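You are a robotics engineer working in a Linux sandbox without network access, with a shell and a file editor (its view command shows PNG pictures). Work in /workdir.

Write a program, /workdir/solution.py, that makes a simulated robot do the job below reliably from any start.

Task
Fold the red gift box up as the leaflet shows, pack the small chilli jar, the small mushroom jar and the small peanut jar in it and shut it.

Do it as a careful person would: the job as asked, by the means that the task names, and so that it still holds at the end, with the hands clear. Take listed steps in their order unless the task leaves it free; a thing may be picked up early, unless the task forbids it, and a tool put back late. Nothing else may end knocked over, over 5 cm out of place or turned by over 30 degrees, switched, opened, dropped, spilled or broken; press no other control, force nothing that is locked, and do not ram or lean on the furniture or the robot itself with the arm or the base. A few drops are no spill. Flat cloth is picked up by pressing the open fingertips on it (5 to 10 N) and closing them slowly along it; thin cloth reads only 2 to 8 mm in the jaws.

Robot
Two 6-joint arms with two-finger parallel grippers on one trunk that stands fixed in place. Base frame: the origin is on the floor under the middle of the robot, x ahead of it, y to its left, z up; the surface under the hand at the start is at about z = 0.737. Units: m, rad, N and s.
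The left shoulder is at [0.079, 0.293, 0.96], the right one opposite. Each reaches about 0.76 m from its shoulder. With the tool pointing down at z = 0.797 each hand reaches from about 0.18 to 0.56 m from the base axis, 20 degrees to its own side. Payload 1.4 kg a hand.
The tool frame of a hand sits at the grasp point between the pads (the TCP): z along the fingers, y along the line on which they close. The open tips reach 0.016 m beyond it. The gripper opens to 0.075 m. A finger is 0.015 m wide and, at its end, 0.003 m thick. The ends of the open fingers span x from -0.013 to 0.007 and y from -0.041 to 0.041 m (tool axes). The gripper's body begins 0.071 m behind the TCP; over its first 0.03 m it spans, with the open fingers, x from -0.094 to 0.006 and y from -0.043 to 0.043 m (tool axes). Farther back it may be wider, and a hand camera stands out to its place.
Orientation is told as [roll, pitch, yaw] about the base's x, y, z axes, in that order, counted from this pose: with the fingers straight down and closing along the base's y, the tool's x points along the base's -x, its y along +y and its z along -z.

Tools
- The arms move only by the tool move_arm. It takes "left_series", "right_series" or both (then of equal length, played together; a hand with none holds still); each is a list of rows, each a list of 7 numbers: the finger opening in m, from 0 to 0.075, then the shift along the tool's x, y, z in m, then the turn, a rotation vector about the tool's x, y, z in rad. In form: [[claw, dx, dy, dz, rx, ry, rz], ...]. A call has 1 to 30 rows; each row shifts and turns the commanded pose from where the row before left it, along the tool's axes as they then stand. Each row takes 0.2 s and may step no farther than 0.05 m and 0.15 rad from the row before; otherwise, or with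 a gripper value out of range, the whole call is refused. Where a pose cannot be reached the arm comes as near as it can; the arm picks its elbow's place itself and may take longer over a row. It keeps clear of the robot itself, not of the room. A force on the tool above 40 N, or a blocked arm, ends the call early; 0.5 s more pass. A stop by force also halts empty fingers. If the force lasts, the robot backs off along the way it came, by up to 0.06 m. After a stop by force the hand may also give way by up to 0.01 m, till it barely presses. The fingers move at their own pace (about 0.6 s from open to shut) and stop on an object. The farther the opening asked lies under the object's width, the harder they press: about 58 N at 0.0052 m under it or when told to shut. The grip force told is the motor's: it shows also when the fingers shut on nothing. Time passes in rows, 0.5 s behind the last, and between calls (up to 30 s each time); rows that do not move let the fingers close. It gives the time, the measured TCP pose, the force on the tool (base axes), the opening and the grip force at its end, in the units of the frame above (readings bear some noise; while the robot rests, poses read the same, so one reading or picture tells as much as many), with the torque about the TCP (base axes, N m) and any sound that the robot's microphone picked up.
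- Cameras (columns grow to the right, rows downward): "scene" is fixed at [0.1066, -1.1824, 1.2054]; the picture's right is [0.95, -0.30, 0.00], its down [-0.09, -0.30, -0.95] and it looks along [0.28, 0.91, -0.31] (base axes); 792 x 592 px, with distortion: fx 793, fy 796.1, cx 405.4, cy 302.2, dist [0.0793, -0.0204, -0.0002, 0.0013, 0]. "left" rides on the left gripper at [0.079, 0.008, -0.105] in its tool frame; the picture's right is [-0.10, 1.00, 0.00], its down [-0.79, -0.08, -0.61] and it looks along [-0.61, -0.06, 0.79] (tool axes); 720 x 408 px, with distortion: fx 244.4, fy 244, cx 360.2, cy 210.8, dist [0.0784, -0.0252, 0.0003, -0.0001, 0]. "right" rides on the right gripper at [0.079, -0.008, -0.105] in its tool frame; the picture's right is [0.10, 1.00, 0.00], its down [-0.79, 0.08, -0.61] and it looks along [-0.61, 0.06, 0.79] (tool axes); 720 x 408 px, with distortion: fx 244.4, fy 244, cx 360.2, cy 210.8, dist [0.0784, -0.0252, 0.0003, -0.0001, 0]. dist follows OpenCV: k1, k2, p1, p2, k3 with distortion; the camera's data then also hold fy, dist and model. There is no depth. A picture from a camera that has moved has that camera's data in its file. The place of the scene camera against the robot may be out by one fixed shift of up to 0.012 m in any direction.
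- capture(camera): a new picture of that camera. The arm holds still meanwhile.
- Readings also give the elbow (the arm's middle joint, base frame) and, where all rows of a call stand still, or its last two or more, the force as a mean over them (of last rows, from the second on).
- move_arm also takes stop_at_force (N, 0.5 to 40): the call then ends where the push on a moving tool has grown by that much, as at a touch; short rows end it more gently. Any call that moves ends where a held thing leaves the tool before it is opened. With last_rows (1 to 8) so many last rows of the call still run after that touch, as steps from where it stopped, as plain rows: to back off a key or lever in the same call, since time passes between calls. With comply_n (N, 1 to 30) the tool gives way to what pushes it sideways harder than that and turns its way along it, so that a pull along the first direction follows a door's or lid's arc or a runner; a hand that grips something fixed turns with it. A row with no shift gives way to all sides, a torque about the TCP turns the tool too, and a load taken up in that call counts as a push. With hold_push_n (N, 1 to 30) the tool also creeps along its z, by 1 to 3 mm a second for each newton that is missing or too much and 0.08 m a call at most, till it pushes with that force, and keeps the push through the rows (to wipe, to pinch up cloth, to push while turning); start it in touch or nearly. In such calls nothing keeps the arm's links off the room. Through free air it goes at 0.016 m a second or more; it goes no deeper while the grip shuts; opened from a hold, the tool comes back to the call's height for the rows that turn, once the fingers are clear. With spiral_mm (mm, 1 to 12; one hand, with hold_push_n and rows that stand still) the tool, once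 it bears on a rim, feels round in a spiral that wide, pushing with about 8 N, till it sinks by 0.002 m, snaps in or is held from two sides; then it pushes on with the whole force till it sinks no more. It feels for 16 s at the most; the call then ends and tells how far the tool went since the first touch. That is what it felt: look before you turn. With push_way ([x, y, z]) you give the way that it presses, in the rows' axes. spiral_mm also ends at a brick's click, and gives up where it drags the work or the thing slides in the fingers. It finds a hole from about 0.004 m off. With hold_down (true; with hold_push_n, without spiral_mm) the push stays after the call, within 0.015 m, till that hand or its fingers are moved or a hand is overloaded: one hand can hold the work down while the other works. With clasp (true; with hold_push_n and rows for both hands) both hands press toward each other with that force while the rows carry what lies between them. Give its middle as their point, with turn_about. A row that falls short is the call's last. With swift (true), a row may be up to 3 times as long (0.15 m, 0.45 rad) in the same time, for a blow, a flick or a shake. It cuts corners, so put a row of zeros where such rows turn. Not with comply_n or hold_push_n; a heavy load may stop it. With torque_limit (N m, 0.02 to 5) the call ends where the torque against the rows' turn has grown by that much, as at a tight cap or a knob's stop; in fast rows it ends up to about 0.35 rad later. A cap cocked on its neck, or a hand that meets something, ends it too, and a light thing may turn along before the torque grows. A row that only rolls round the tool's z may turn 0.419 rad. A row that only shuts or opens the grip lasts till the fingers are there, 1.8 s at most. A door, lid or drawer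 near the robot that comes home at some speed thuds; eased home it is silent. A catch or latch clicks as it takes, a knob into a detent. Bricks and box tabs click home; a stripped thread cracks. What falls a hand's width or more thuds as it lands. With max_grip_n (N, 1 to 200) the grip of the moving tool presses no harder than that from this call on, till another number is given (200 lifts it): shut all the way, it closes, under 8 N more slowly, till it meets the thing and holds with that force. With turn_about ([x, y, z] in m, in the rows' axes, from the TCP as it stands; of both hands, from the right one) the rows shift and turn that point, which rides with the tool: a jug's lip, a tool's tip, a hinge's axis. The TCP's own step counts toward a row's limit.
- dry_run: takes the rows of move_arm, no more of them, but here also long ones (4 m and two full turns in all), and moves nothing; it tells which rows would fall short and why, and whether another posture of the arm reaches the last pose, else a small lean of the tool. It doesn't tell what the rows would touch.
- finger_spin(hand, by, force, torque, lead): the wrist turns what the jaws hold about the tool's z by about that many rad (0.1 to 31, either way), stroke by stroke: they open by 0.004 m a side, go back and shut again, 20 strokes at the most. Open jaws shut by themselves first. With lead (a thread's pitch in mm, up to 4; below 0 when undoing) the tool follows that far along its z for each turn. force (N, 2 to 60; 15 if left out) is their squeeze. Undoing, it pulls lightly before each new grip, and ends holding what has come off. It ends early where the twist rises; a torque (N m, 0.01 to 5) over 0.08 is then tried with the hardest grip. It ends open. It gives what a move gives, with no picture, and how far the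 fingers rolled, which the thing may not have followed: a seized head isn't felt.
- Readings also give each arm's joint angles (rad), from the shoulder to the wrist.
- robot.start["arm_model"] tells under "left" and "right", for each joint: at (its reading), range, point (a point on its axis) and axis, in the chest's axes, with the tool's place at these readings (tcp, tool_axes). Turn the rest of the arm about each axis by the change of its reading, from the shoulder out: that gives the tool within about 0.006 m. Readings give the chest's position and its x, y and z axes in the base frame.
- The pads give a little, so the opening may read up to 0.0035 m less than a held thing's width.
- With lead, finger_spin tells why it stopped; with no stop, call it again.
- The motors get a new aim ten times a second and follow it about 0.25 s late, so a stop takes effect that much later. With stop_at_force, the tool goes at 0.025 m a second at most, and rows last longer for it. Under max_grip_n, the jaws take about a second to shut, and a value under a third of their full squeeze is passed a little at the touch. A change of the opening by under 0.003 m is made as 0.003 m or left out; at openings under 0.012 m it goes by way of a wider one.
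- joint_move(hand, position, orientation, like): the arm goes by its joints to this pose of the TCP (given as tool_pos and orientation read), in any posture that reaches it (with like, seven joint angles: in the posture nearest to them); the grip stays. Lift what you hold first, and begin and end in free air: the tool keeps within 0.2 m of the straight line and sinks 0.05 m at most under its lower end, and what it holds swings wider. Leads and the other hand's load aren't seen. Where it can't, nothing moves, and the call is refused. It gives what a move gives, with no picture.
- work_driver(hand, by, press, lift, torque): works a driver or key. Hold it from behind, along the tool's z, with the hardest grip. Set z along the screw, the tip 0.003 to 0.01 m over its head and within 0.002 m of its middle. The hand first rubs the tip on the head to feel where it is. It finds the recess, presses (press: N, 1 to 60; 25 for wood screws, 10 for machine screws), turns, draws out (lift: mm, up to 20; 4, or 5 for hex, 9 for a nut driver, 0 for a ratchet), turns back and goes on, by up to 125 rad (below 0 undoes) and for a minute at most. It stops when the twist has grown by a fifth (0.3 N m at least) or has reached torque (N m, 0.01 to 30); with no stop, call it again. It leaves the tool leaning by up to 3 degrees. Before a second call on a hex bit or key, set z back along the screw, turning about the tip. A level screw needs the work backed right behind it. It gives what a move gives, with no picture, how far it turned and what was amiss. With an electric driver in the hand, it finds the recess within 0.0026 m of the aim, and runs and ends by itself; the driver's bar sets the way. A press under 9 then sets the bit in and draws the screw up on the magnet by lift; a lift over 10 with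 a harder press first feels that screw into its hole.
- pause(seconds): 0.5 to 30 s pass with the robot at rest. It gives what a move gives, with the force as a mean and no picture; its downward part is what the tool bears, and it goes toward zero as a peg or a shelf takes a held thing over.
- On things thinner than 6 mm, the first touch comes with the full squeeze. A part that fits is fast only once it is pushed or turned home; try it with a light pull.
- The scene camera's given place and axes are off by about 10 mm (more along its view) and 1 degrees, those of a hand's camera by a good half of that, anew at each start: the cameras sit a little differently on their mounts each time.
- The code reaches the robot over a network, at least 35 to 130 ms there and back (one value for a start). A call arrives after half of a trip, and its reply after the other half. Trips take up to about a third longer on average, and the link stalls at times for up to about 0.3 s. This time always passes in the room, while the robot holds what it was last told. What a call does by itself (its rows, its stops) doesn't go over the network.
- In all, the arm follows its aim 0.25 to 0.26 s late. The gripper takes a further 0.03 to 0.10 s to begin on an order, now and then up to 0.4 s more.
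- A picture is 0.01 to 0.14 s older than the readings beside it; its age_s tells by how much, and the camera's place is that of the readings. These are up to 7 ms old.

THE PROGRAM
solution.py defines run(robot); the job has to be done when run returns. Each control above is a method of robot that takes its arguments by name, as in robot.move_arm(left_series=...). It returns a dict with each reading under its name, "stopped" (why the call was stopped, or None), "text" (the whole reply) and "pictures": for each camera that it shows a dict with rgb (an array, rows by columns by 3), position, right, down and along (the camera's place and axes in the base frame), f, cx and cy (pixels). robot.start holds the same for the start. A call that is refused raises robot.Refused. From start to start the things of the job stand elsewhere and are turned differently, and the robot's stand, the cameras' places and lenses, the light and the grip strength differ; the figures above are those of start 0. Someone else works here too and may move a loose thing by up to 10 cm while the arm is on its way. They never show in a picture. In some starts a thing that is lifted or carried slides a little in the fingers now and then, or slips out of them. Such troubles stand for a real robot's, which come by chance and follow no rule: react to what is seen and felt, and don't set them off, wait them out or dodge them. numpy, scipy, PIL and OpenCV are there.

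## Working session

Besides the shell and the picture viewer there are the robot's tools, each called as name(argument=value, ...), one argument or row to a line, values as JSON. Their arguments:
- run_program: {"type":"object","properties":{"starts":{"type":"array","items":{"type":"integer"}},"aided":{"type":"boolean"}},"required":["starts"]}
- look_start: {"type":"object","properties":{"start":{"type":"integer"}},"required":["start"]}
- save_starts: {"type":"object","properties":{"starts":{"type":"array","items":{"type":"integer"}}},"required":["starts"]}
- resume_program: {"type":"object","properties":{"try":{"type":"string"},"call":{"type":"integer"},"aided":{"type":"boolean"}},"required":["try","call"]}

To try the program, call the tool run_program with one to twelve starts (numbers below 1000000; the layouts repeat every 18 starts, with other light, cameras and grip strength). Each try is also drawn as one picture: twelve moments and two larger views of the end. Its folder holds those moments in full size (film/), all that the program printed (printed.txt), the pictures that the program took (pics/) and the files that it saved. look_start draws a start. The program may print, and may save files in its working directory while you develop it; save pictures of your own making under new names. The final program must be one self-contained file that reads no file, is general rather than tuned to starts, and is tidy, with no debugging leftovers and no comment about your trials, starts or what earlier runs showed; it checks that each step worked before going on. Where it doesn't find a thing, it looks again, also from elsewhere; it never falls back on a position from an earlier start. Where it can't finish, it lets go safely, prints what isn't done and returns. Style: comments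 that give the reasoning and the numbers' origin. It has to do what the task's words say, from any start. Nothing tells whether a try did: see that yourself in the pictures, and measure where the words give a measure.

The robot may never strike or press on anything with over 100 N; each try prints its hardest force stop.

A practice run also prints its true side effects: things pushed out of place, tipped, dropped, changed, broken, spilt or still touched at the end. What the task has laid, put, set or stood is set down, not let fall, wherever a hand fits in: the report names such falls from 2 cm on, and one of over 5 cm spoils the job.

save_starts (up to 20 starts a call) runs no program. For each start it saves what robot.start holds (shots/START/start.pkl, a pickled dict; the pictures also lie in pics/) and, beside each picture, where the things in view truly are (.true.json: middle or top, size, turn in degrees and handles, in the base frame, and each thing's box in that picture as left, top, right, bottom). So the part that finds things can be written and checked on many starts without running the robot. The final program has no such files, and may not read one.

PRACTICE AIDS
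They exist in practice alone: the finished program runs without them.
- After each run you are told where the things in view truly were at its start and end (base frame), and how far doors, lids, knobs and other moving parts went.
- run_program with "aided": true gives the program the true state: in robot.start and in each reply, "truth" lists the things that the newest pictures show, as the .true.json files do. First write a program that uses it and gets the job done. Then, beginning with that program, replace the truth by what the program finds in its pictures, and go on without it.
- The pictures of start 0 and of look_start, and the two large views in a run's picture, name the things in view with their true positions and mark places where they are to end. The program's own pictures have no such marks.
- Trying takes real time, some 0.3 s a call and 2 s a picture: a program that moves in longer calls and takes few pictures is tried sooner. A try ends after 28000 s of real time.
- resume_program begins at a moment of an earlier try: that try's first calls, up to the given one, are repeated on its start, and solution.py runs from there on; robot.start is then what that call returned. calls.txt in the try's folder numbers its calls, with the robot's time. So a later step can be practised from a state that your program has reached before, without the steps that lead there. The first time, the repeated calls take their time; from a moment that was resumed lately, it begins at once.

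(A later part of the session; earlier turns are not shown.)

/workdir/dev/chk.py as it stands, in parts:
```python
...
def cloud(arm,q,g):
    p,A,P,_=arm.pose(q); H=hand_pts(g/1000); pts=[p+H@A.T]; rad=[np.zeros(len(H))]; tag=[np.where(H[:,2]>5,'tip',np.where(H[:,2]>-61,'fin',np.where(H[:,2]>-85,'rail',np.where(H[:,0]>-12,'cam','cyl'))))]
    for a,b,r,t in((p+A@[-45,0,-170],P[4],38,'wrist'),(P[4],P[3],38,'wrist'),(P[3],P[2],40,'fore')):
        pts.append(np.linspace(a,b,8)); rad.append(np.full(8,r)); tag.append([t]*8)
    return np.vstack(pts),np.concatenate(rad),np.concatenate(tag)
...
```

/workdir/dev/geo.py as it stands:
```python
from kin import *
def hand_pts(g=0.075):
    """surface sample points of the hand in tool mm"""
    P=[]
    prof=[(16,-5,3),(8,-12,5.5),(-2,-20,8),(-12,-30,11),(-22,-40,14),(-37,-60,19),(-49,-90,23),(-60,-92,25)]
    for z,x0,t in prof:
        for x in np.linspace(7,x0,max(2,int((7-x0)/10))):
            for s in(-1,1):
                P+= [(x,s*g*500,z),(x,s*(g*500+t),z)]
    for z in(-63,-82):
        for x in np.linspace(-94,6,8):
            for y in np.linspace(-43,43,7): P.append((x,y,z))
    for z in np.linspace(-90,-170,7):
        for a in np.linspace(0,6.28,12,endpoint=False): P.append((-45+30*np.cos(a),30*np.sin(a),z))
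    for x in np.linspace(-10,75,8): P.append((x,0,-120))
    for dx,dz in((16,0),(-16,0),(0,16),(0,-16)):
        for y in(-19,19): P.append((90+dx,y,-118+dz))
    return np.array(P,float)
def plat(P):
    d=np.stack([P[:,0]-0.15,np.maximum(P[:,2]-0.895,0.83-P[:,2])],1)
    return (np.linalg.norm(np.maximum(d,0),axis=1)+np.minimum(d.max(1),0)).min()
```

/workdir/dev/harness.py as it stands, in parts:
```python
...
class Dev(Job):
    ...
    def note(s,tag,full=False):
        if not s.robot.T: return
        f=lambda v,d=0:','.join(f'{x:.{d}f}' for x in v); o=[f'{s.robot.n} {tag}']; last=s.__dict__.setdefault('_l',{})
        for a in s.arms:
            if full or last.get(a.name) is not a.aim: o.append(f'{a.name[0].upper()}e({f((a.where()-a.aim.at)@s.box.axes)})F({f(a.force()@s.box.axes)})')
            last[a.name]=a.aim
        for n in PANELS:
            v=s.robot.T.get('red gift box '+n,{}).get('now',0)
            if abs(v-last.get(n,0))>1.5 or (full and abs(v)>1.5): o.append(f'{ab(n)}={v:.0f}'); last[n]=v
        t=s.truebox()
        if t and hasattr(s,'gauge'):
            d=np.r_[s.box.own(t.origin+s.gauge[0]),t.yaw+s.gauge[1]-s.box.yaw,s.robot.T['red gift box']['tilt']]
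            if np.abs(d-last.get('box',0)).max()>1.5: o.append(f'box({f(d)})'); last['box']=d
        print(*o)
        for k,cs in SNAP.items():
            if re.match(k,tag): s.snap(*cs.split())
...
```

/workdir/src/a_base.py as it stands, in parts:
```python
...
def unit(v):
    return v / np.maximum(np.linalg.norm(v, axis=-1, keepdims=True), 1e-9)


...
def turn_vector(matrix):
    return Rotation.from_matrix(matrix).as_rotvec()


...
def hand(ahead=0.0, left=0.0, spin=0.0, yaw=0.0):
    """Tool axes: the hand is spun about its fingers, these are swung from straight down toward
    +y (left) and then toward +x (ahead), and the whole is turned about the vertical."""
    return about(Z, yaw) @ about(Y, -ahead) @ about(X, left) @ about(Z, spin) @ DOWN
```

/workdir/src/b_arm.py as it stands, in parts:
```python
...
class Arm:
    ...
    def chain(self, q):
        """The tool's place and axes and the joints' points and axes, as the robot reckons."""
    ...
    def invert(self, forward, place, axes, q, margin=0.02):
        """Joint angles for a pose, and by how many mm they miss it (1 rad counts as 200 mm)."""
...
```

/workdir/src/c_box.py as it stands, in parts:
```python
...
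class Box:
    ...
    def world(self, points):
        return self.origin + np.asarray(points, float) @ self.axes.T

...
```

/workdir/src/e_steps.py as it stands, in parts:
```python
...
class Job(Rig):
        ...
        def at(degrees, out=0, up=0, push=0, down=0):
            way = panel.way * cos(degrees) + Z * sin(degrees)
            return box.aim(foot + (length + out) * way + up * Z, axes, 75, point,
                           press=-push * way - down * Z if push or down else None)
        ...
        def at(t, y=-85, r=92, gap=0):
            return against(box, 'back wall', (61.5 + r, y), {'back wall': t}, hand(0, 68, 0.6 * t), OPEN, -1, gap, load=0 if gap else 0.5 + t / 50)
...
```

run_program(
  starts=[12],
)

```text
start 12: the program crashed; ended at 0 s after 0 calls; force stops 0; side effects: none; picture: runs/025_start12/film.png
truly, at the start (base frame, m): red gift box middle [0.41, 0.004, 0.737], turned -94.0 degrees; small chilli jar middle [0.498, 0.3, 0.755], turned -107.0 degrees; red gift box inside top [0.413, 0.003, 0.738], turned -94.0 degrees; small mushroom jar middle [0.661, 0.23, 0.755], turned -100.0 degrees; small peanut jar middle [0.446, -0.357, 0.755], turned 10.0 degrees; red gift box right front ear middle [0.309, -0.118, 0.737], turned to -0.0 degrees (shut 90.0, open 0.0); red gift box left front ear middle [0.325, 0.137, 0.737], turned to -0.0 degrees (shut 90.0, open 0.0); red gift box front wall middle [0.316, 0.01, 0.737], turned to 0.0 degrees (shut 90.0, open 0.0); red gift box right outer wall middle [0.401, -0.132, 0.737], turned to 0.0 degrees (shut 90.0, open 0.0); red gift box left outer wall middle [0.418, 0.139, 0.737], turned to 0.0 degrees (shut 90.0, open 0.0); red gift box left wall top middle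 [0.421, 0.175, 0.737], turned to 0.0 degrees (shut 90.0, open 0.0); red gift box right wall top middle [0.399, -0.168, 0.737], turned to 0.0 degrees (shut 90.0, open 0.0); red gift box left inner wall middle [0.423, 0.21, 0.737], turned to 0.0 degrees (shut 90.0, open 0.0); red gift box right inner wall middle [0.396, -0.203, 0.737], turned to 0.0 degrees (shut 90.0, open 0.0); red gift box right back ear middle [0.494, -0.129, 0.737], turned to 0.0 degrees (shut 90.0, open 0.0); red gift box left back ear middle [0.51, 0.125, 0.737], turned to 0.0 degrees (shut 90.0, open 0.0)
truly, at the end (base frame, m): red gift box middle [0.41, 0.004, 0.737], turned -94.0 degrees; small chilli jar middle [0.498, 0.3, 0.755], turned -107.0 degrees; red gift box inside top [0.413, 0.003, 0.738], turned -94.0 degrees; small mushroom jar middle [0.661, 0.23, 0.755], turned -100.0 degrees; small peanut jar middle [0.446, -0.357, 0.755], turned 10.0 degrees; red gift box right front ear middle [0.309, -0.118, 0.737], turned to -0.0 degrees (shut 90.0, open 0.0); red gift box left front ear middle [0.325, 0.137, 0.737], turned to -0.0 degrees (shut 90.0, open 0.0); red gift box front wall middle [0.316, 0.01, 0.737], turned to 0.0 degrees (shut 90.0, open 0.0); red gift box right outer wall middle [0.401, -0.132, 0.737], turned to 0.0 degrees (shut 90.0, open 0.0); red gift box left outer wall middle [0.418, 0.139, 0.737], turned to 0.0 degrees (shut 90.0, open 0.0); red gift box left wall top middle [0.421, 0.175, 0.737], turned to 0.0 degrees (shut 90.0, open 0.0); red gift box right wall top middle [0.399, -0.168, 0.737], turned to 0.0 degrees (shut 90.0, open 0.0); red gift box left inner wall middle [0.423, 0.21, 0.737], turned to 0.0 degrees (shut 90.0, open 0.0); red gift box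 right inner wall middle [0.396, -0.203, 0.737], turned to 0.0 degrees (shut 90.0, open 0.0); red gift box right back ear middle [0.494, -0.129, 0.737], turned to 0.0 degrees (shut 90.0, open 0.0); red gift box left back ear middle [0.51, 0.125, 0.737], turned to 0.0 degrees (shut 90.0, open 0.0)
truly, parts that move: red gift box right front ear turns from 90 (shut) to 0 (open) degrees: -0 at the start, -0 to -0 on the way, -0 at the end; red gift box left front ear turns from 90 (shut) to 0 (open) degrees: -0 at the start, -0 to -0 on the way, -0 at the end; red gift box front wall turns from 90 (shut) to 0 (open) degrees: 0 at the start, 0 to 0 on the way, 0 at the end; red gift box right outer wall turns from 90 (shut) to 0 (open) degrees: 0 at the start, 0 to 0 on the way, 0 at the end; red gift box left outer wall turns from 90 (shut) to 0 (open) degrees: 0 at the start, 0 to 0 on the way, 0 at the end; red gift box left wall top turns from 90 (shut) to 0 (open) degrees: 0 at the start, 0 to 0 on the way, 0 at the end; red gift box right wall top turns from 90 (shut) to 0 (open) degrees: 0 at the start, 0 to 0 on the way, 0 at the end; red gift box left inner wall turns from 90 (shut) to 0 (open) degrees: 0 at the start, 0 to 0 on the way, 0 at the end
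Traceback (most recent call last):
  File "solution.py", line 3, in run
    def run(robot): play(robot,"""x1""",)
                    ~~~~^^^^^^^^^^^^^^^^^
  File "/workdir/dev/harness.py", line 61, in play
    spy=Spy(robot)
  File "/workdir/dev/harness.py", line 9, in __init__
    def __init__(s,r): s.r=r; s.start=r.start; s.n=0; s.T={}; s.upd(r.start); s.job=None; s.tag=''
                                                              ~~~~~^^^^^^^^^
  File "/workdir/dev/harness.py", line 11, in upd
    s.new={t['name']:t for t in r.get('truth',[])} or getattr(s,'new',{}); s.T.update(s.new)
                                                                           ~~~~~~~~~~^^^^^^^
TypeError: 'function' object is not iterable
```

```bash
cd /workdir && sed -i "s/s.n=0; s.T={};/s.n=0; s.T={}; s.new={};/; s/ or getattr(s,'new',{})/ or s.new/; s/if not s.robot.T: return/if not s.robot.T or not s.box: return/" dev/harness.py
```

```text
(no output)
```

run_program(
  starts=[12],
  aided=true,
)

```text
start 12: the program ran to its end; ended at 39 s after 28 calls; force stops 0; side effects: none; picture: runs/026_start12/film.png
truly, at the start (base frame, m): red gift box middle [0.41, 0.004, 0.737], turned -94.0 degrees; small chilli jar middle [0.498, 0.3, 0.755], turned -107.0 degrees; red gift box inside top [0.413, 0.003, 0.738], turned -94.0 degrees; small mushroom jar middle [0.661, 0.23, 0.755], turned -100.0 degrees; small peanut jar middle [0.446, -0.357, 0.755], turned 10.0 degrees; red gift box right front ear middle [0.309, -0.118, 0.737], turned to -0.0 degrees (shut 90.0, open 0.0); red gift box left front ear middle [0.325, 0.137, 0.737], turned to -0.0 degrees (shut 90.0, open 0.0); red gift box front wall middle [0.316, 0.01, 0.737], turned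 to 0.0 degrees (shut 90.0, open 0.0); red gift box right outer wall middle [0.401, -0.132, 0.737], turned to 0.0 degrees (shut 90.0, open 0.0); red gift box left outer wall middle [0.418, 0.139, 0.737], turned to 0.0 degrees (shut 90.0, open 0.0); red gift box left wall top middle [0.421, 0.175, 0.737], turned to 0.0 degrees (shut 90.0, open 0.0); red gift box right wall top middle [0.399, -0.168, 0.737], turned to 0.0 degrees (shut 90.0, open 0.0); red gift box left inner wall middle [0.423, 0.21, 0.737], turned to 0.0 degrees (shut 90.0, open 0.0); red gift box right inner wall middle [0.396, -0.203, 0.737], turned to 0.0 degrees (shut 90.0, open 0.0); red gift box right back ear middle [0.494, -0.129, 0.737], turned to 0.0 degrees (shut 90.0, open 0.0); red gift box left back ear middle [0.51, 0.125, 0.737], turned to 0.0 degrees (shut 90.0, open 0.0)
truly, at the end (base frame, m): red gift box middle [0.41, 0.004, 0.737], turned -94.0 degrees; small chilli jar middle [0.498, 0.3, 0.755], turned -107.0 degrees; red gift box inside top [0.413, 0.003, 0.738], turned -94.0 degrees; small mushroom jar middle [0.661, 0.23, 0.755], turned -100.0 degrees; small peanut jar middle [0.446, -0.357, 0.755], turned 10.0 degrees; red gift box front wall middle [0.316, 0.01, 0.737], turned to 0.0 degrees (shut 90.0, open 0.0); red gift box left outer wall middle [0.418, 0.139, 0.737], turned to 0.0 degrees (shut 90.0, open 0.0); red gift box right front ear middle [0.309, -0.118, 0.737], turned to -0.0 degrees (shut 90.0, open 0.0); red gift box left front ear middle [0.325, 0.137, 0.737], turned to -0.0 degrees (shut 90.0, open 0.0); red gift box back wall middle [0.503, -0.002, 0.737], turned to -0.0 degrees (shut 90.0, open 0.0); red gift box left wall top middle [0.421, 0.175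, 0.737], turned to 0.0 degrees (shut 90.0, open 0.0); red gift box right inner wall middle [0.396, -0.203, 0.737], turned to 0.0 degrees (shut 90.0, open 0.0); red gift box left back ear middle [0.51, 0.125, 0.737], turned to 0.0 degrees (shut 90.0, open 0.0); red gift box right wall top middle [0.399, -0.168, 0.737], turned to 0.0 degrees (shut 90.0, open 0.0); red gift box right outer wall middle [0.401, -0.132, 0.737], turned to 0.0 degrees (shut 90.0, open 0.0); red gift box left inner wall middle [0.423, 0.21, 0.737], turned to 0.0 degrees (shut 90.0, open 0.0)
truly, parts that move: red gift box right front ear turns from 90 (shut) to 0 (open) degrees: -0 at the start, -0 to -0 on the way, -0 at the end; red gift box left front ear turns from 90 (shut) to 0 (open) degrees: -0 at the start, -0 to -0 on the way, -0 at the end; red gift box front wall turns from 90 (shut) to 0 (open) degrees: 0 at the start, 0 to 0 on the way, 0 at the end; red gift box right outer wall turns from 90 (shut) to 0 (open) degrees: 0 at the start, 0 to 0 on the way, 0 at the end; red gift box left outer wall turns from 90 (shut) to 0 (open) degrees: 0 at the start, 0 to 0 on the way, 0 at the end; red gift box left wall top turns from 90 (shut) to 0 (open) degrees: 0 at the start, 0 to 0 on the way, 0 at the end; red gift box right wall top turns from 90 (shut) to 0 (open) degrees: 0 at the start, 0 to 0 on the way, 0 at the end; red gift box left inner wall turns from 90 (shut) to 0 (open) degrees: 0 at the start, 0 to 0 on the way, 0 at the end
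orkdir/dev/x.py", line 10, in x1
    j.fly({R:[b.aim((x0,-200,60),hand(ah,le,sp),40),b.aim((x0,y0,60),hand(ah,le,sp),40)]})
    ~~~~~^^^^^^^^^^^^^^^^^^^^^^^^^^^^^^^^^^^^^^^^^^^^^^^^^^^^^^^^^^^^^^^^^^^^^^^^^^^^^^^^^
  File "/workdir/src/b_arm.py", line 260, in fly
    self.move(aims, 45.0, straight)
    ~~~~~~~~~^^^^^^^^^^^^^^^^^^^^^^
  File "/workdir/src/b_arm.py", line 220, in move
    self.play(rows)
    ~~~~~~~~~^^^^^^
  File "/workdir/src/b_arm.py", line 236, in play
    raise Failed('a move ended early: ' + why)
a_base.Failed: a move ended early: right hand out of reach, approached as far as the arm can: row 10 (row 10: the arm would meet the robot's body; short by 0.015 m and 0.0 rad)
```

```bash
cd /workdir && cat > dev/x.py <<'E'
from e_steps import *
import re,pickle
def x1(j):
    L,R=j.left,j.right; b=Box(370,0,740,0); rng=np.random.default_rng(0); out=[]
    j.fly({R:b.aim((0,-300,60),hand(0,0,30),40)})
    for at,ax in(((20,40,60),hand(0,-15,0)),((20,40,60),hand(0,-25,-90)),((0,60,60),hand(0,-50,-30)),((0,350,100),hand())):
        j.fly({L:b.aim(at,ax,40)})
        for k in range(150):
            A=hand(rng.uniform(-5,45),rng.uniform(0,60)*(k%2),rng.uniform(-30,110)); p0,A0=R.chain(R.told)[:2]
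            if at[1]<300: s=b.world((rng.uniform(-60,100),-200,rng.uniform(20,140))); e=b.world(vec(*at)+rng.normal(0,30,3))
            else: s=b.world((10,rng.uniform(-350,20),rng.uniform(10,100))); e=s-X
            d=unit(e-s); q,m=R.invert(R.chain,s,A,R.zero)
            if m>1: continue
            r=j.robot.dry_run(right_series=[[0.04,*(A0.T@(s-p0)/1e3),*turn_vector(A0.T@A)]]+[[0.04,*(A.T@d*0.008),0,0,0]]*29)
            m=re.search(r'row (\d+): ([^;]*)',r['text'])
            if m and int(m[1])>1: out.append((m[2],R.invert(R.chain,s+d*8*(int(m[1])-1.5),A,q)[0],L.told))
    pickle.dump(out,open('probe.pkl','wb')); print(len(out),r['text'][:300])
E
```

```text
(no output)
```

run_program(
  starts=[12],
  aided=true,
)

```text
start 12: the program ran to its end; ended at 78 s after 602 calls; force stops 0; side effects: none; picture: runs/027_start12/film.png
truly, at the start (base frame, m): red gift box middle [0.41, 0.004, 0.737], turned -94.0 degrees; small chilli jar middle [0.498, 0.3, 0.755], turned -107.0 degrees; red gift box inside top [0.413, 0.003, 0.738], turned -94.0 degrees; small mushroom jar middle [0.661, 0.23, 0.755], turned -100.0 degrees; small peanut jar middle [0.446, -0.357, 0.755], turned 10.0 degrees; red gift box right front ear middle [0.309, -0.118, 0.737], turned to -0.0 degrees (shut 90.0, open 0.0); red gift box left front ear middle [0.325, 0.137, 0.737], turned to -0.0 degrees (shut 90.0, open 0.0); red gift box front wall middle [0.316, 0.01, 0.737], turned to 0.0 degrees (shut 90.0, open 0.0); red gift box right outer wall middle [0.401, -0.132, 0.737], turned to 0.0 degrees (shut 90.0, open 0.0); red gift box left outer wall middle [0.418, 0.139, 0.737], turned to 0.0 degrees (shut 90.0, open 0.0); red gift box left wall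 top middle [0.421, 0.175, 0.737], turned to 0.0 degrees (shut 90.0, open 0.0); red gift box right wall top middle [0.399, -0.168, 0.737], turned to 0.0 degrees (shut 90.0, open 0.0); red gift box left inner wall middle [0.423, 0.21, 0.737], turned to 0.0 degrees (shut 90.0, open 0.0); red gift box right inner wall middle [0.396, -0.203, 0.737], turned to 0.0 degrees (shut 90.0, open 0.0); red gift box right back ear middle [0.494, -0.129, 0.737], turned to 0.0 degrees (shut 90.0, open 0.0); red gift box left back ear middle [0.51, 0.125, 0.737], turned to 0.0 degrees (shut 90.0, open 0.0)
truly, at the end (base frame, m): red gift box middle [0.41, 0.004, 0.737], turned -94.0 degrees; small chilli jar middle [0.498, 0.3, 0.755], turned -107.0 degrees; red gift box inside top [0.413, 0.003, 0.738], turned -94.0 degrees; small mushroom jar middle [0.661, 0.23, 0.755], turned -100.0 degrees; small peanut jar middle [0.446, -0.357, 0.755], turned 10.0 degrees; red gift box right inner wall middle [0.396, -0.203, 0.737], turned to 0.0 degrees (shut 90.0, open 0.0); red gift box right wall top middle [0.399, -0.168, 0.737], turned to 0.0 degrees (shut 90.0, open 0.0); red gift box right outer wall middle [0.401, -0.132, 0.737], turned to 0.0 degrees (shut 90.0, open 0.0); red gift box left inner wall middle [0.423, 0.21, 0.737], turned to 0.0 degrees (shut 90.0, open 0.0); red gift box right front ear middle [0.309, -0.118, 0.737], turned to -0.0 degrees (shut 90.0, open 0.0); red gift box left wall top middle [0.421, 0.175, 0.737], turned to 0.0 degrees (shut 90.0, open 0.0); red gift box right back ear middle [0.494, -0.129, 0.737], turned to 0.0 degrees (shut 90.0, open 0.0); red gift box left outer wall middle [0.418, 0.139, 0.737], turned to 0.0 degrees (shut 90.0, open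 0.0); red gift box left front ear middle [0.325, 0.137, 0.737], turned to -0.0 degrees (shut 90.0, open 0.0); red gift box right lid wing middle [0.589, -0.124, 0.737], turned to 0.0 degrees (shut 90.0, open 0.0); red gift box left back ear middle [0.51, 0.125, 0.737], turned to 0.0 degrees (shut 90.0, open 0.0)
truly, parts that move: red gift box right front ear turns from 90 (shut) to 0 (open) degrees: -0 at the start, -0 to -0 on the way, -0 at the end; red gift box left front ear turns from 90 (shut) to 0 (open) degrees: -0 at the start, -0 to -0 on the way, -0 at the end; red gift box front wall turns from 90 (shut) to 0 (open) degrees: 0 at the start, 0 to 0 on the way, 0 at the end; red gift box right outer wall turns from 90 (shut) to 0 (open) degrees: 0 at the start, 0 to 0 on the way, 0 at the end; red gift box left outer wall turns from 90 (shut) to 0 (open) degrees: 0 at the start, 0 to 0 on the way, 0 at the end; red gift box left wall top turns from 90 (shut) to 0 (open) degrees: 0 at the start, 0 to 0 on the way, 0 at the end; red gift box right wall top turns from 90 (shut) to 0 (open) degrees: 0 at the start, 0 to 0 on the way, 0 at the end; red gift box left inner wall turns from 90 (shut) to 0 (open) degrees: 0 at the start, 0 to 0 on the way, 0 at the end
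348 right hand would fall short: row 11, 12, 13, 14, 15, 16, 17, 18, 19, 20, 21, 22, 23, 24, 25, 26, 27, 28, 29, 30 (row 11: the arm would meet the robot's body; short by 0.005 m and 0.0 rad; no clear posture reaches the last pose from here)
```

```bash
cd /workdir && cat > dev/t.py <<'E'
from chk import *
import pickle,collections
O=pickle.load(open('runs/027_start12/probe.pkl','rb')); G=collections.defaultdict(list)
for w,q,ql in O:
    P,r,t=cloud(R,q,40)
    if 'other' in w:
        Q,s,u=cloud(L,ql,40); D=np.linalg.norm(P[:,None]-Q,axis=2)-r[:,None]-s; i,k=np.unravel_index(D.argmin(),D.shape); G['/'.join(sorted([t[i],u[k]]))].append(D.min())
    elif 'body' in w:
        d=np.stack([P[:,0]-150,np.maximum(P[:,2]-895,830-P[:,2])],1); d=np.linalg.norm(np.maximum(d,0),axis=1)+np.minimum(d.max(1),0)-r; G['plat '+t[d.argmin()]].append(d.min())
for k,v in sorted(G.items()): print(k,len(v),np.percentile(v,[0,25,50,75,100]).round())
E
python3 dev/t.py
```

```text
cam/fin 1 [5. 5. 5. 5. 5.]
cam/wrist 16 [-17. -13.  -7.  -1.   1.]
cyl/fin 4 [1. 3. 4. 5. 7.]
fin/fin 46 [1. 2. 2. 3. 9.]
fin/rail 63 [ 1.  3.  5.  6. 18.]
fin/tip 5 [2. 2. 3. 4. 4.]
fin/wrist 5 [-0. -0.  0.  3.  7.]
plat cam 95 [-32. -18.  -7.   3.  40.]
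plat fin 15 [-15.   1.   4.   9.  22.]
plat fore 1 [-14. -14. -14. -14. -14.]
plat rail 16 [-8.  1.  5. 10. 16.]
plat wrist 12 [-20. -18. -14.  -7.  20.]
rail/rail 25 [ 1.  2.  2.  4. 11.]
rail/wrist 34 [-13.  -0.   4.  10.  21.]
tip/tip 1 [2. 2. 2. 2. 2.]
```

```bash
cd /workdir && ls -la && wc -l src/* dev/*.py
```

```text
total 52
drwxr-xr-x  9 agent agent 4096 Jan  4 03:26 .
drwxr-xr-x 22 root  root  4096 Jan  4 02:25 ..
drwxr-xr-x  3 agent agent 4096 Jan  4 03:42 dev
-rwxr-xr-x  1 agent agent  190 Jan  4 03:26 go.sh
drwxr-xr-x  2 agent agent 4096 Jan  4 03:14 out
drwxr-xr-x  2 agent agent 4096 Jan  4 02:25 pics
drwxr-xr-x 31 agent agent 4096 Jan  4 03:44 runs
drwxr-xr-x 20 agent agent 4096 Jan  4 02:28 shots
-rw-r--r--  1 agent agent  109 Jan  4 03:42 solution.py
drwxr-xr-x  3 agent agent 4096 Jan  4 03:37 src
drwxr-xr-x  3 agent agent 4096 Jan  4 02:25 start0
      0 src/__pycache__
     55 src/a_base.py
    260 src/b_arm.py
    137 src/c_box.py
    174 src/d_see.py
    171 src/e_steps.py
     48 dev/chk.py
     25 dev/common.py
     60 dev/fit0.py
     21 dev/fit1.py
     32 dev/fit2.py
     31 dev/fit3.py
     38 dev/fit4.py
     17 dev/fit5.py
     21 dev/geo.py
     70 dev/harness.py
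     29 dev/kin.py
     73 dev/lib0.py
     16 dev/sheet.py
     10 dev/t.py
     22 dev/t_cal.py
     12 dev/v.py
     17 dev/x.py
   1339 totalwc: src/__pycache__: Is a directory
```

```bash
cd /workdir && cat src/a_base.py src/b_arm.py
```

```text
"""Folds the red gift box as its leaflet shows, packs the three jars and shuts the lid.

Lengths are in mm, forces in N and the angles of creases and of the hand in degrees; only the
calls to the robot use m and rad.
"""
from dataclasses import dataclass, field, replace

import cv2
import numpy as np
from scipy.ndimage import map_coordinates
from scipy.optimize import least_squares
from scipy.spatial.transform import Rotation

X, Y, Z = np.eye(3)
MIRROR = np.diag([1.0, -1.0, 1.0])
DOWN = np.diag([-1.0, 1.0, -1.0])  # the tool's axes at roll = pitch = yaw = 0
TABLE_GUESS = 740.0  # the table lies within about 10 mm of this; the cameras give the rest


class Failed(Exception):
    """A step could not be done; the text says which."""


def vec(*values):
    return np.array(values, float)


def unit(v):
    return v / np.maximum(np.linalg.norm(v, axis=-1, keepdims=True), 1e-9)


def turn(rotation_vector):
    return cv2.Rodrigues(np.asarray(rotation_vector, float))[0]


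def turn_vector(matrix):
    return Rotation.from_matrix(matrix).as_rotvec()


def about(axis, degrees):
    return turn(axis * np.radians(degrees))


def sin(degrees):
    return np.sin(np.radians(degrees))


def cos(degrees):
    return np.cos(np.radians(degrees))


def hand(ahead=0.0, left=0.0, spin=0.0, yaw=0.0):
    """Tool axes: the hand is spun about its fingers, these are swung from straight down toward
    +y (left) and then toward +x (ahead), and the whole is turned about the vertical."""
    return about(Z, yaw) @ about(Y, -ahead) @ about(X, left) @ about(Z, spin) @ DOWN
from a_base import *
# ------------------------------------------------------------------------------------------
# The arms
# ------------------------------------------------------------------------------------------

OPEN = 75.0
TIP = vec(1, 0, 16)  # the middle of the shut fingers' ends, in the tool frame
JOINTS = [0, 1, 3, 4, 5, 6]  # of the seven angles that are told, the third never moves
# Measured by pressing on the table and comparing the joints' aims, readings and torques.
GIVE = vec(10, 5, 12, 12, 14, 10) / 100  # the links yield this much more than the motors read
STIFFNESS = vec(80, 80, 80, 10, 10, 10) * 1e3 / (1 + GIVE)  # N mm / rad
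FRICTION = vec(300, 800, 500, 200, 100, 60)  # N mm
# The elbow and the wrist sag under the hand's weight by this many rad per mm that the hand
# stands out from them; the motors' readings do not show it, the hand's camera does.
SAG = vec(0, 0.7, 2.2, 7.0, 0, 0) * 1e-5
# How far an arm may differ from its readings at a start (one standard deviation): joint zeros,
# then shift and turn of the arm's foot, then shift and turn of the camera on its mount.
ERROR_SIZES = np.r_[[0.015] * 3, [0.05] * 3, [8] * 3, [0.008] * 3, [5] * 3, [0.01] * 3]


@dataclass
class Aim:
    """Where a point of the tool is to be, and with what force it is to bear on the work."""
    at: np.ndarray
    axes: np.ndarray
    grip: float = 0.0
    point: np.ndarray = field(default_factory=lambda: TIP)
    load: np.ndarray = field(default_factory=lambda: np.zeros(3))  # expected; the place counts
    press: np.ndarray = None  # kept; along it the tool goes wherever the work lets it

    def moved(self, shift, **changes):
        return replace(self, at=self.at + shift, **changes)


class Arm:
    """One arm's geometry, its errors as the cameras found them, and what it was last told."""

    def __init__(self, start, name):
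        self.name = name
        self.side = 1 if name == 'left' else -1
        model = start['arm_model'][name]
        chest, origin = np.array(start['chest axes']).T, np.array(start['chest position'])
        self.zero = np.array(model['at'])[JOINTS]
        self.limits = np.array(model['range'])[JOINTS].T
        self.points = (np.array(model['point'])[JOINTS] @ chest.T + origin) * 1e3
        self.axes = unit(np.array(model['axis'])[JOINTS] @ chest.T)
        self.tcp = (chest @ model['tcp'] + origin) * 1e3
        self.tool = Rotation.from_matrix(chest @ np.array(model['tool_axes']).T).as_matrix()
        self.errors = np.zeros(len(ERROR_SIZES))
        self.told = self.zero
        self.read(start)
        self.grip = self.width
        self.forget_aim()
        place, axes = self.chain(self.q)[:2]
        centre, view = camera_of(start['pictures'][name])
        self.mount = axes.T @ (centre - place), axes.T @ view

    def read(self, reply):
        """Takes the joint angles from the tool's pose, which is told with more digits."""
        place = np.array(reply[self.name + '_tool_pos']) * 1e3
        axes = Rotation.from_euler('xyz', reply[self.name + '_orientation']).as_matrix() @ DOWN
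        seed = np.array(reply[self.name + '_joint angles'])[JOINTS]
        self.motors = self.invert(self.chain, place, axes, seed, margin=-0.2)[0]
        self.q = self.motors - GIVE * (self.told - self.motors)
        self.width = reply[self.name + '_gripper_width'] * 1e3

    def forget_aim(self):
        self.told = self.goal = self.q = self.motors
        self.trim = np.zeros(6)
        place, axes = self.pose(self.q)[:2]
        self.aim = Aim(place + axes @ TIP, axes, self.grip)

    def chain(self, q):
        """The tool's place and axes and the joints' points and axes, as the robot reckons."""
        axes, shift = np.eye(3), np.zeros(3)
        points, lines = np.empty((2, 6, 3))
        for i in range(6):
            points[i], lines[i] = axes @ self.points[i] + shift, axes @ self.axes[i]
            axes = axes @ turn(self.axes[i] * (q[i] - self.zero[i]))
            shift = points[i] - axes @ self.points[i]
        return axes @ self.tcp + shift, axes @ self.tool, points, lines

    def pose(self, q, errors=None):
        """The same as chain, but where the tool truly is at these readings."""
        errors = self.errors if errors is None else errors
        place, axes, points, lines = self.chain(q)
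        lever = place + axes @ vec(-40, 0, -90) - points  # to the middle of the hand
        sag = SAG * (lines[:, 1] * lever[:, 0] - lines[:, 0] * lever[:, 1])
        place, axes, points, lines = self.chain(q + errors[:6] + sag)
        tilt, foot = turn(errors[9:12]), self.points[0]
        return (foot + errors[6:9] + tilt @ (place - foot), tilt @ axes,
                points + errors[6:9], lines)

    def invert(self, forward, place, axes, q, margin=0.02):
        """Joint angles for a pose, and by how many mm they miss it (1 rad counts as 200 mm)."""
        for _ in range(40):
            now, now_axes, points, lines = forward(q)
            miss = np.r_[place - now, 200 * turn_vector(axes @ now_axes.T)]
            if np.linalg.norm(miss) < 0.05:
                break
            jacobian = np.vstack([np.cross(lines, now - points).T, 200 * lines.T])
            step = jacobian.T @ np.linalg.solve(jacobian @ jacobian.T + 10 * np.eye(6), miss)
            step *= min(1, 0.4 / np.abs(step).max())
            q = np.clip(q + step, self.limits[0] + margin, self.limits[1] - margin)
        return q, np.linalg.norm(miss)

    def solve(self, aim, seed=None):
        seed = self.zero if seed is None else seed
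        return self.invert(self.pose, aim.at - aim.axes @ aim.point, aim.axes, seed)

    def where(self, point=None):
        place, axes = self.pose(self.q)[:2]
        return place + axes @ (self.aim.point if point is None else point)

    def levers(self, q, point):
        """Each joint's torque for each newton along x, y and z at a point of the tool."""
        place, axes, points, lines = self.pose(q)
        return np.cross(lines, place + axes @ point - points)

    def force_of(self, stretch):
        """The force at the aimed point that best explains a stretch of the soft joints."""
        levers = self.levers(self.q, self.aim.point) / FRICTION[:, None]
        return np.linalg.lstsq(levers, stretch * STIFFNESS / FRICTION, rcond=None)[0]

    def force(self):
        """What the tool now exerts, to within the joints' friction: 1 N across, 3 N upright."""
        return self.force_of(self.told - self.q)

    def stretch(self, force):
        return self.levers(self.goal, self.aim.point) @ force / STIFFNESS

    def plan(self, aim, step, straight):
        """Joint aims, one for each row, from the last aim to this one.

        The wrist gives way by 7 mm for each newton, so the joints are aimed beyond their goal
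        by as much as the force will push them back."""
        first, before, lead = self.goal, self.aim, self.told - self.goal
        goal, miss = self.solve(aim, first if straight else None)
        if miss > 12:
            raise Failed(f'the {self.name} hand does not reach {np.round(aim.at)}')
        self.goal, self.aim = goal, aim
        new_lead = self.trim + self.stretch(aim.load + (0 if aim.press is None else aim.press))
        origin = before.at + before.axes @ (aim.point - before.point)
        swing = turn_vector(aim.axes @ before.axes.T)
        count = int(max(np.linalg.norm(aim.at - origin) / step,
                        np.abs(goal + new_lead - self.told).max() / 0.12)) + 1
        path, q = [], first
        for share in np.arange(1, count) / count:
            if straight:
                q = self.solve(replace(aim, at=origin + share * (aim.at - origin),
                                       axes=turn(share * swing) @ before.axes), q)[0]
            else:
                q = first + share * (goal - first)
            path.append(q + lead + share * (new_lead - lead))
        path = np.clip(path + [goal + new_lead], self.limits[0] + 0.01, self.limits[1] - 0.01)
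        self.told = path[-1]
        return [(q, aim.grip) for q in path]

    def learn(self, most):
        """Adds what the arm fell short by to its later aims, up to a force of `most`."""
        goal, aim = self.goal, self.aim
        if aim.press is not None:
            way = unit(aim.press)
            goal = self.solve(aim.moved(way * (way @ (self.where() - aim.at))), goal)[0]
        self.trim = self.trim + 0.8 * (goal - self.q)
        if aim.press is not None:
            self.trim -= self.stretch(way * (way @ self.force_of(self.trim)))
        self.trim *= min(1, most / (np.linalg.norm(self.force_of(self.trim)) + 1e-9))
        self.trim = np.clip(self.trim, -0.25, 0.25)

    def miss(self):
        off = self.where() - self.aim.at
        if self.aim.press is not None:
            off -= unit(self.aim.press) * (unit(self.aim.press) @ off)
        return np.linalg.norm(off)


def camera_of(picture):
    axes = np.array([picture['right'], picture['down'], picture['along']]).T
    return np.array(picture['position']) * 1e3, Rotation.from_matrix(axes).as_matrix()


class Rig:
    """Moves the two arms."""

    def __init__(self, robot):
        self.robot = robot
        self.left, self.right = self.arms = [Arm(robot.start, name) for name in ('left', 'right')]
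        self.heard = ''

    def move(self, aims, step=30.0, straight=True, wait=0):
        """Takes each arm in `aims` through its aim or list of aims, `step` mm to the row."""
        paths = {}
        for arm, wanted in aims.items():
            paths[arm] = [(arm.told, arm.grip)]
        before = {arm: (arm.told, arm.goal, arm.aim) for arm in aims}
        try:
            for arm, wanted in aims.items():
                for aim in wanted if isinstance(wanted, list) else [wanted]:
                    paths[arm] += arm.plan(aim, step, straight)
        except Failed:
            for arm in aims:
                arm.told, arm.goal, arm.aim = before[arm]
            raise
        length = max(map(len, paths.values())) + wait
        rows = {arm: [] for arm in paths}
        for i in range(1, length):
            legs = {}
            for arm, path in paths.items():
                (q0, _), (q1, grip) = path[min(i - 1, len(path) - 1)], path[min(i, len(path) - 1)]
                (p0, axes0), (p1, axes1) = arm.chain(q0)[:2], arm.chain(q1)[:2]
                legs[arm] = grip, axes0.T @ (p1 - p0), turn_vector(axes0.T @ axes1)
            # A row may step 50 mm and 0.15 rad.
            parts = int(max(max(np.linalg.norm(shift) / 49, np.linalg.norm(swing) / 0.148)
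                            for _, shift, swing in legs.values())) + 1
            for arm, (grip, shift, swing) in legs.items():
                for k in range(parts):
                    own = turn(swing * k / parts).T @ shift / parts
                    rows[arm].append(np.r_[grip / 1e3, own / 1e3, swing / parts].tolist())
        self.play(rows)

    def play(self, rows):
        for first in range(0, len(next(iter(rows.values()))), 30):
            series = {arm.name + '_series': own[first:first + 30] for arm, own in rows.items()}
            reply = self.robot.move_arm(**series)
            for arm in self.arms:
                arm.read(reply)
            for arm in rows:
                arm.grip = series[arm.name + '_series'][-1][0] * 1e3
            lines = reply['text'].split('\n')
            self.heard += ' '.join(line for line in lines if 'sound' in line or 'heard' in line)
            why = reply['stopped'] or ' '.join(line for line in lines if 'out of reach' in line)
            if why:
                for arm in rows:
                    arm.forget_aim()
                raise Failed('a move ended early: ' + why)

    def settle(self, *arms, within=1.0, most=6.0, tries=4):
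        """Corrects the arms till they are at their aims; returns the largest miss that is left."""
        for _ in range(tries):
            off = [arm for arm in arms if arm.miss() > within]
            if not off:
                break
            for arm in off:
                arm.learn(most)
            self.move({arm: arm.aim for arm in off})
        return max(arm.miss() for arm in arms)

    def follow(self, paths, most=6.0, step=12.0):
        """Leads the arms from aim to aim, and makes up at each for what the last fell short."""
        for aims in zip(*paths.values()):
            self.move(dict(zip(paths, aims)), step)
            for arm in paths:
                arm.learn(most)

    def fly(self, aims, straight=False):
        """A quick move through free air, where earlier corrections no longer apply."""
        for arm in aims:
            arm.trim = np.zeros(6)
        self.move(aims, 45.0, straight)
```

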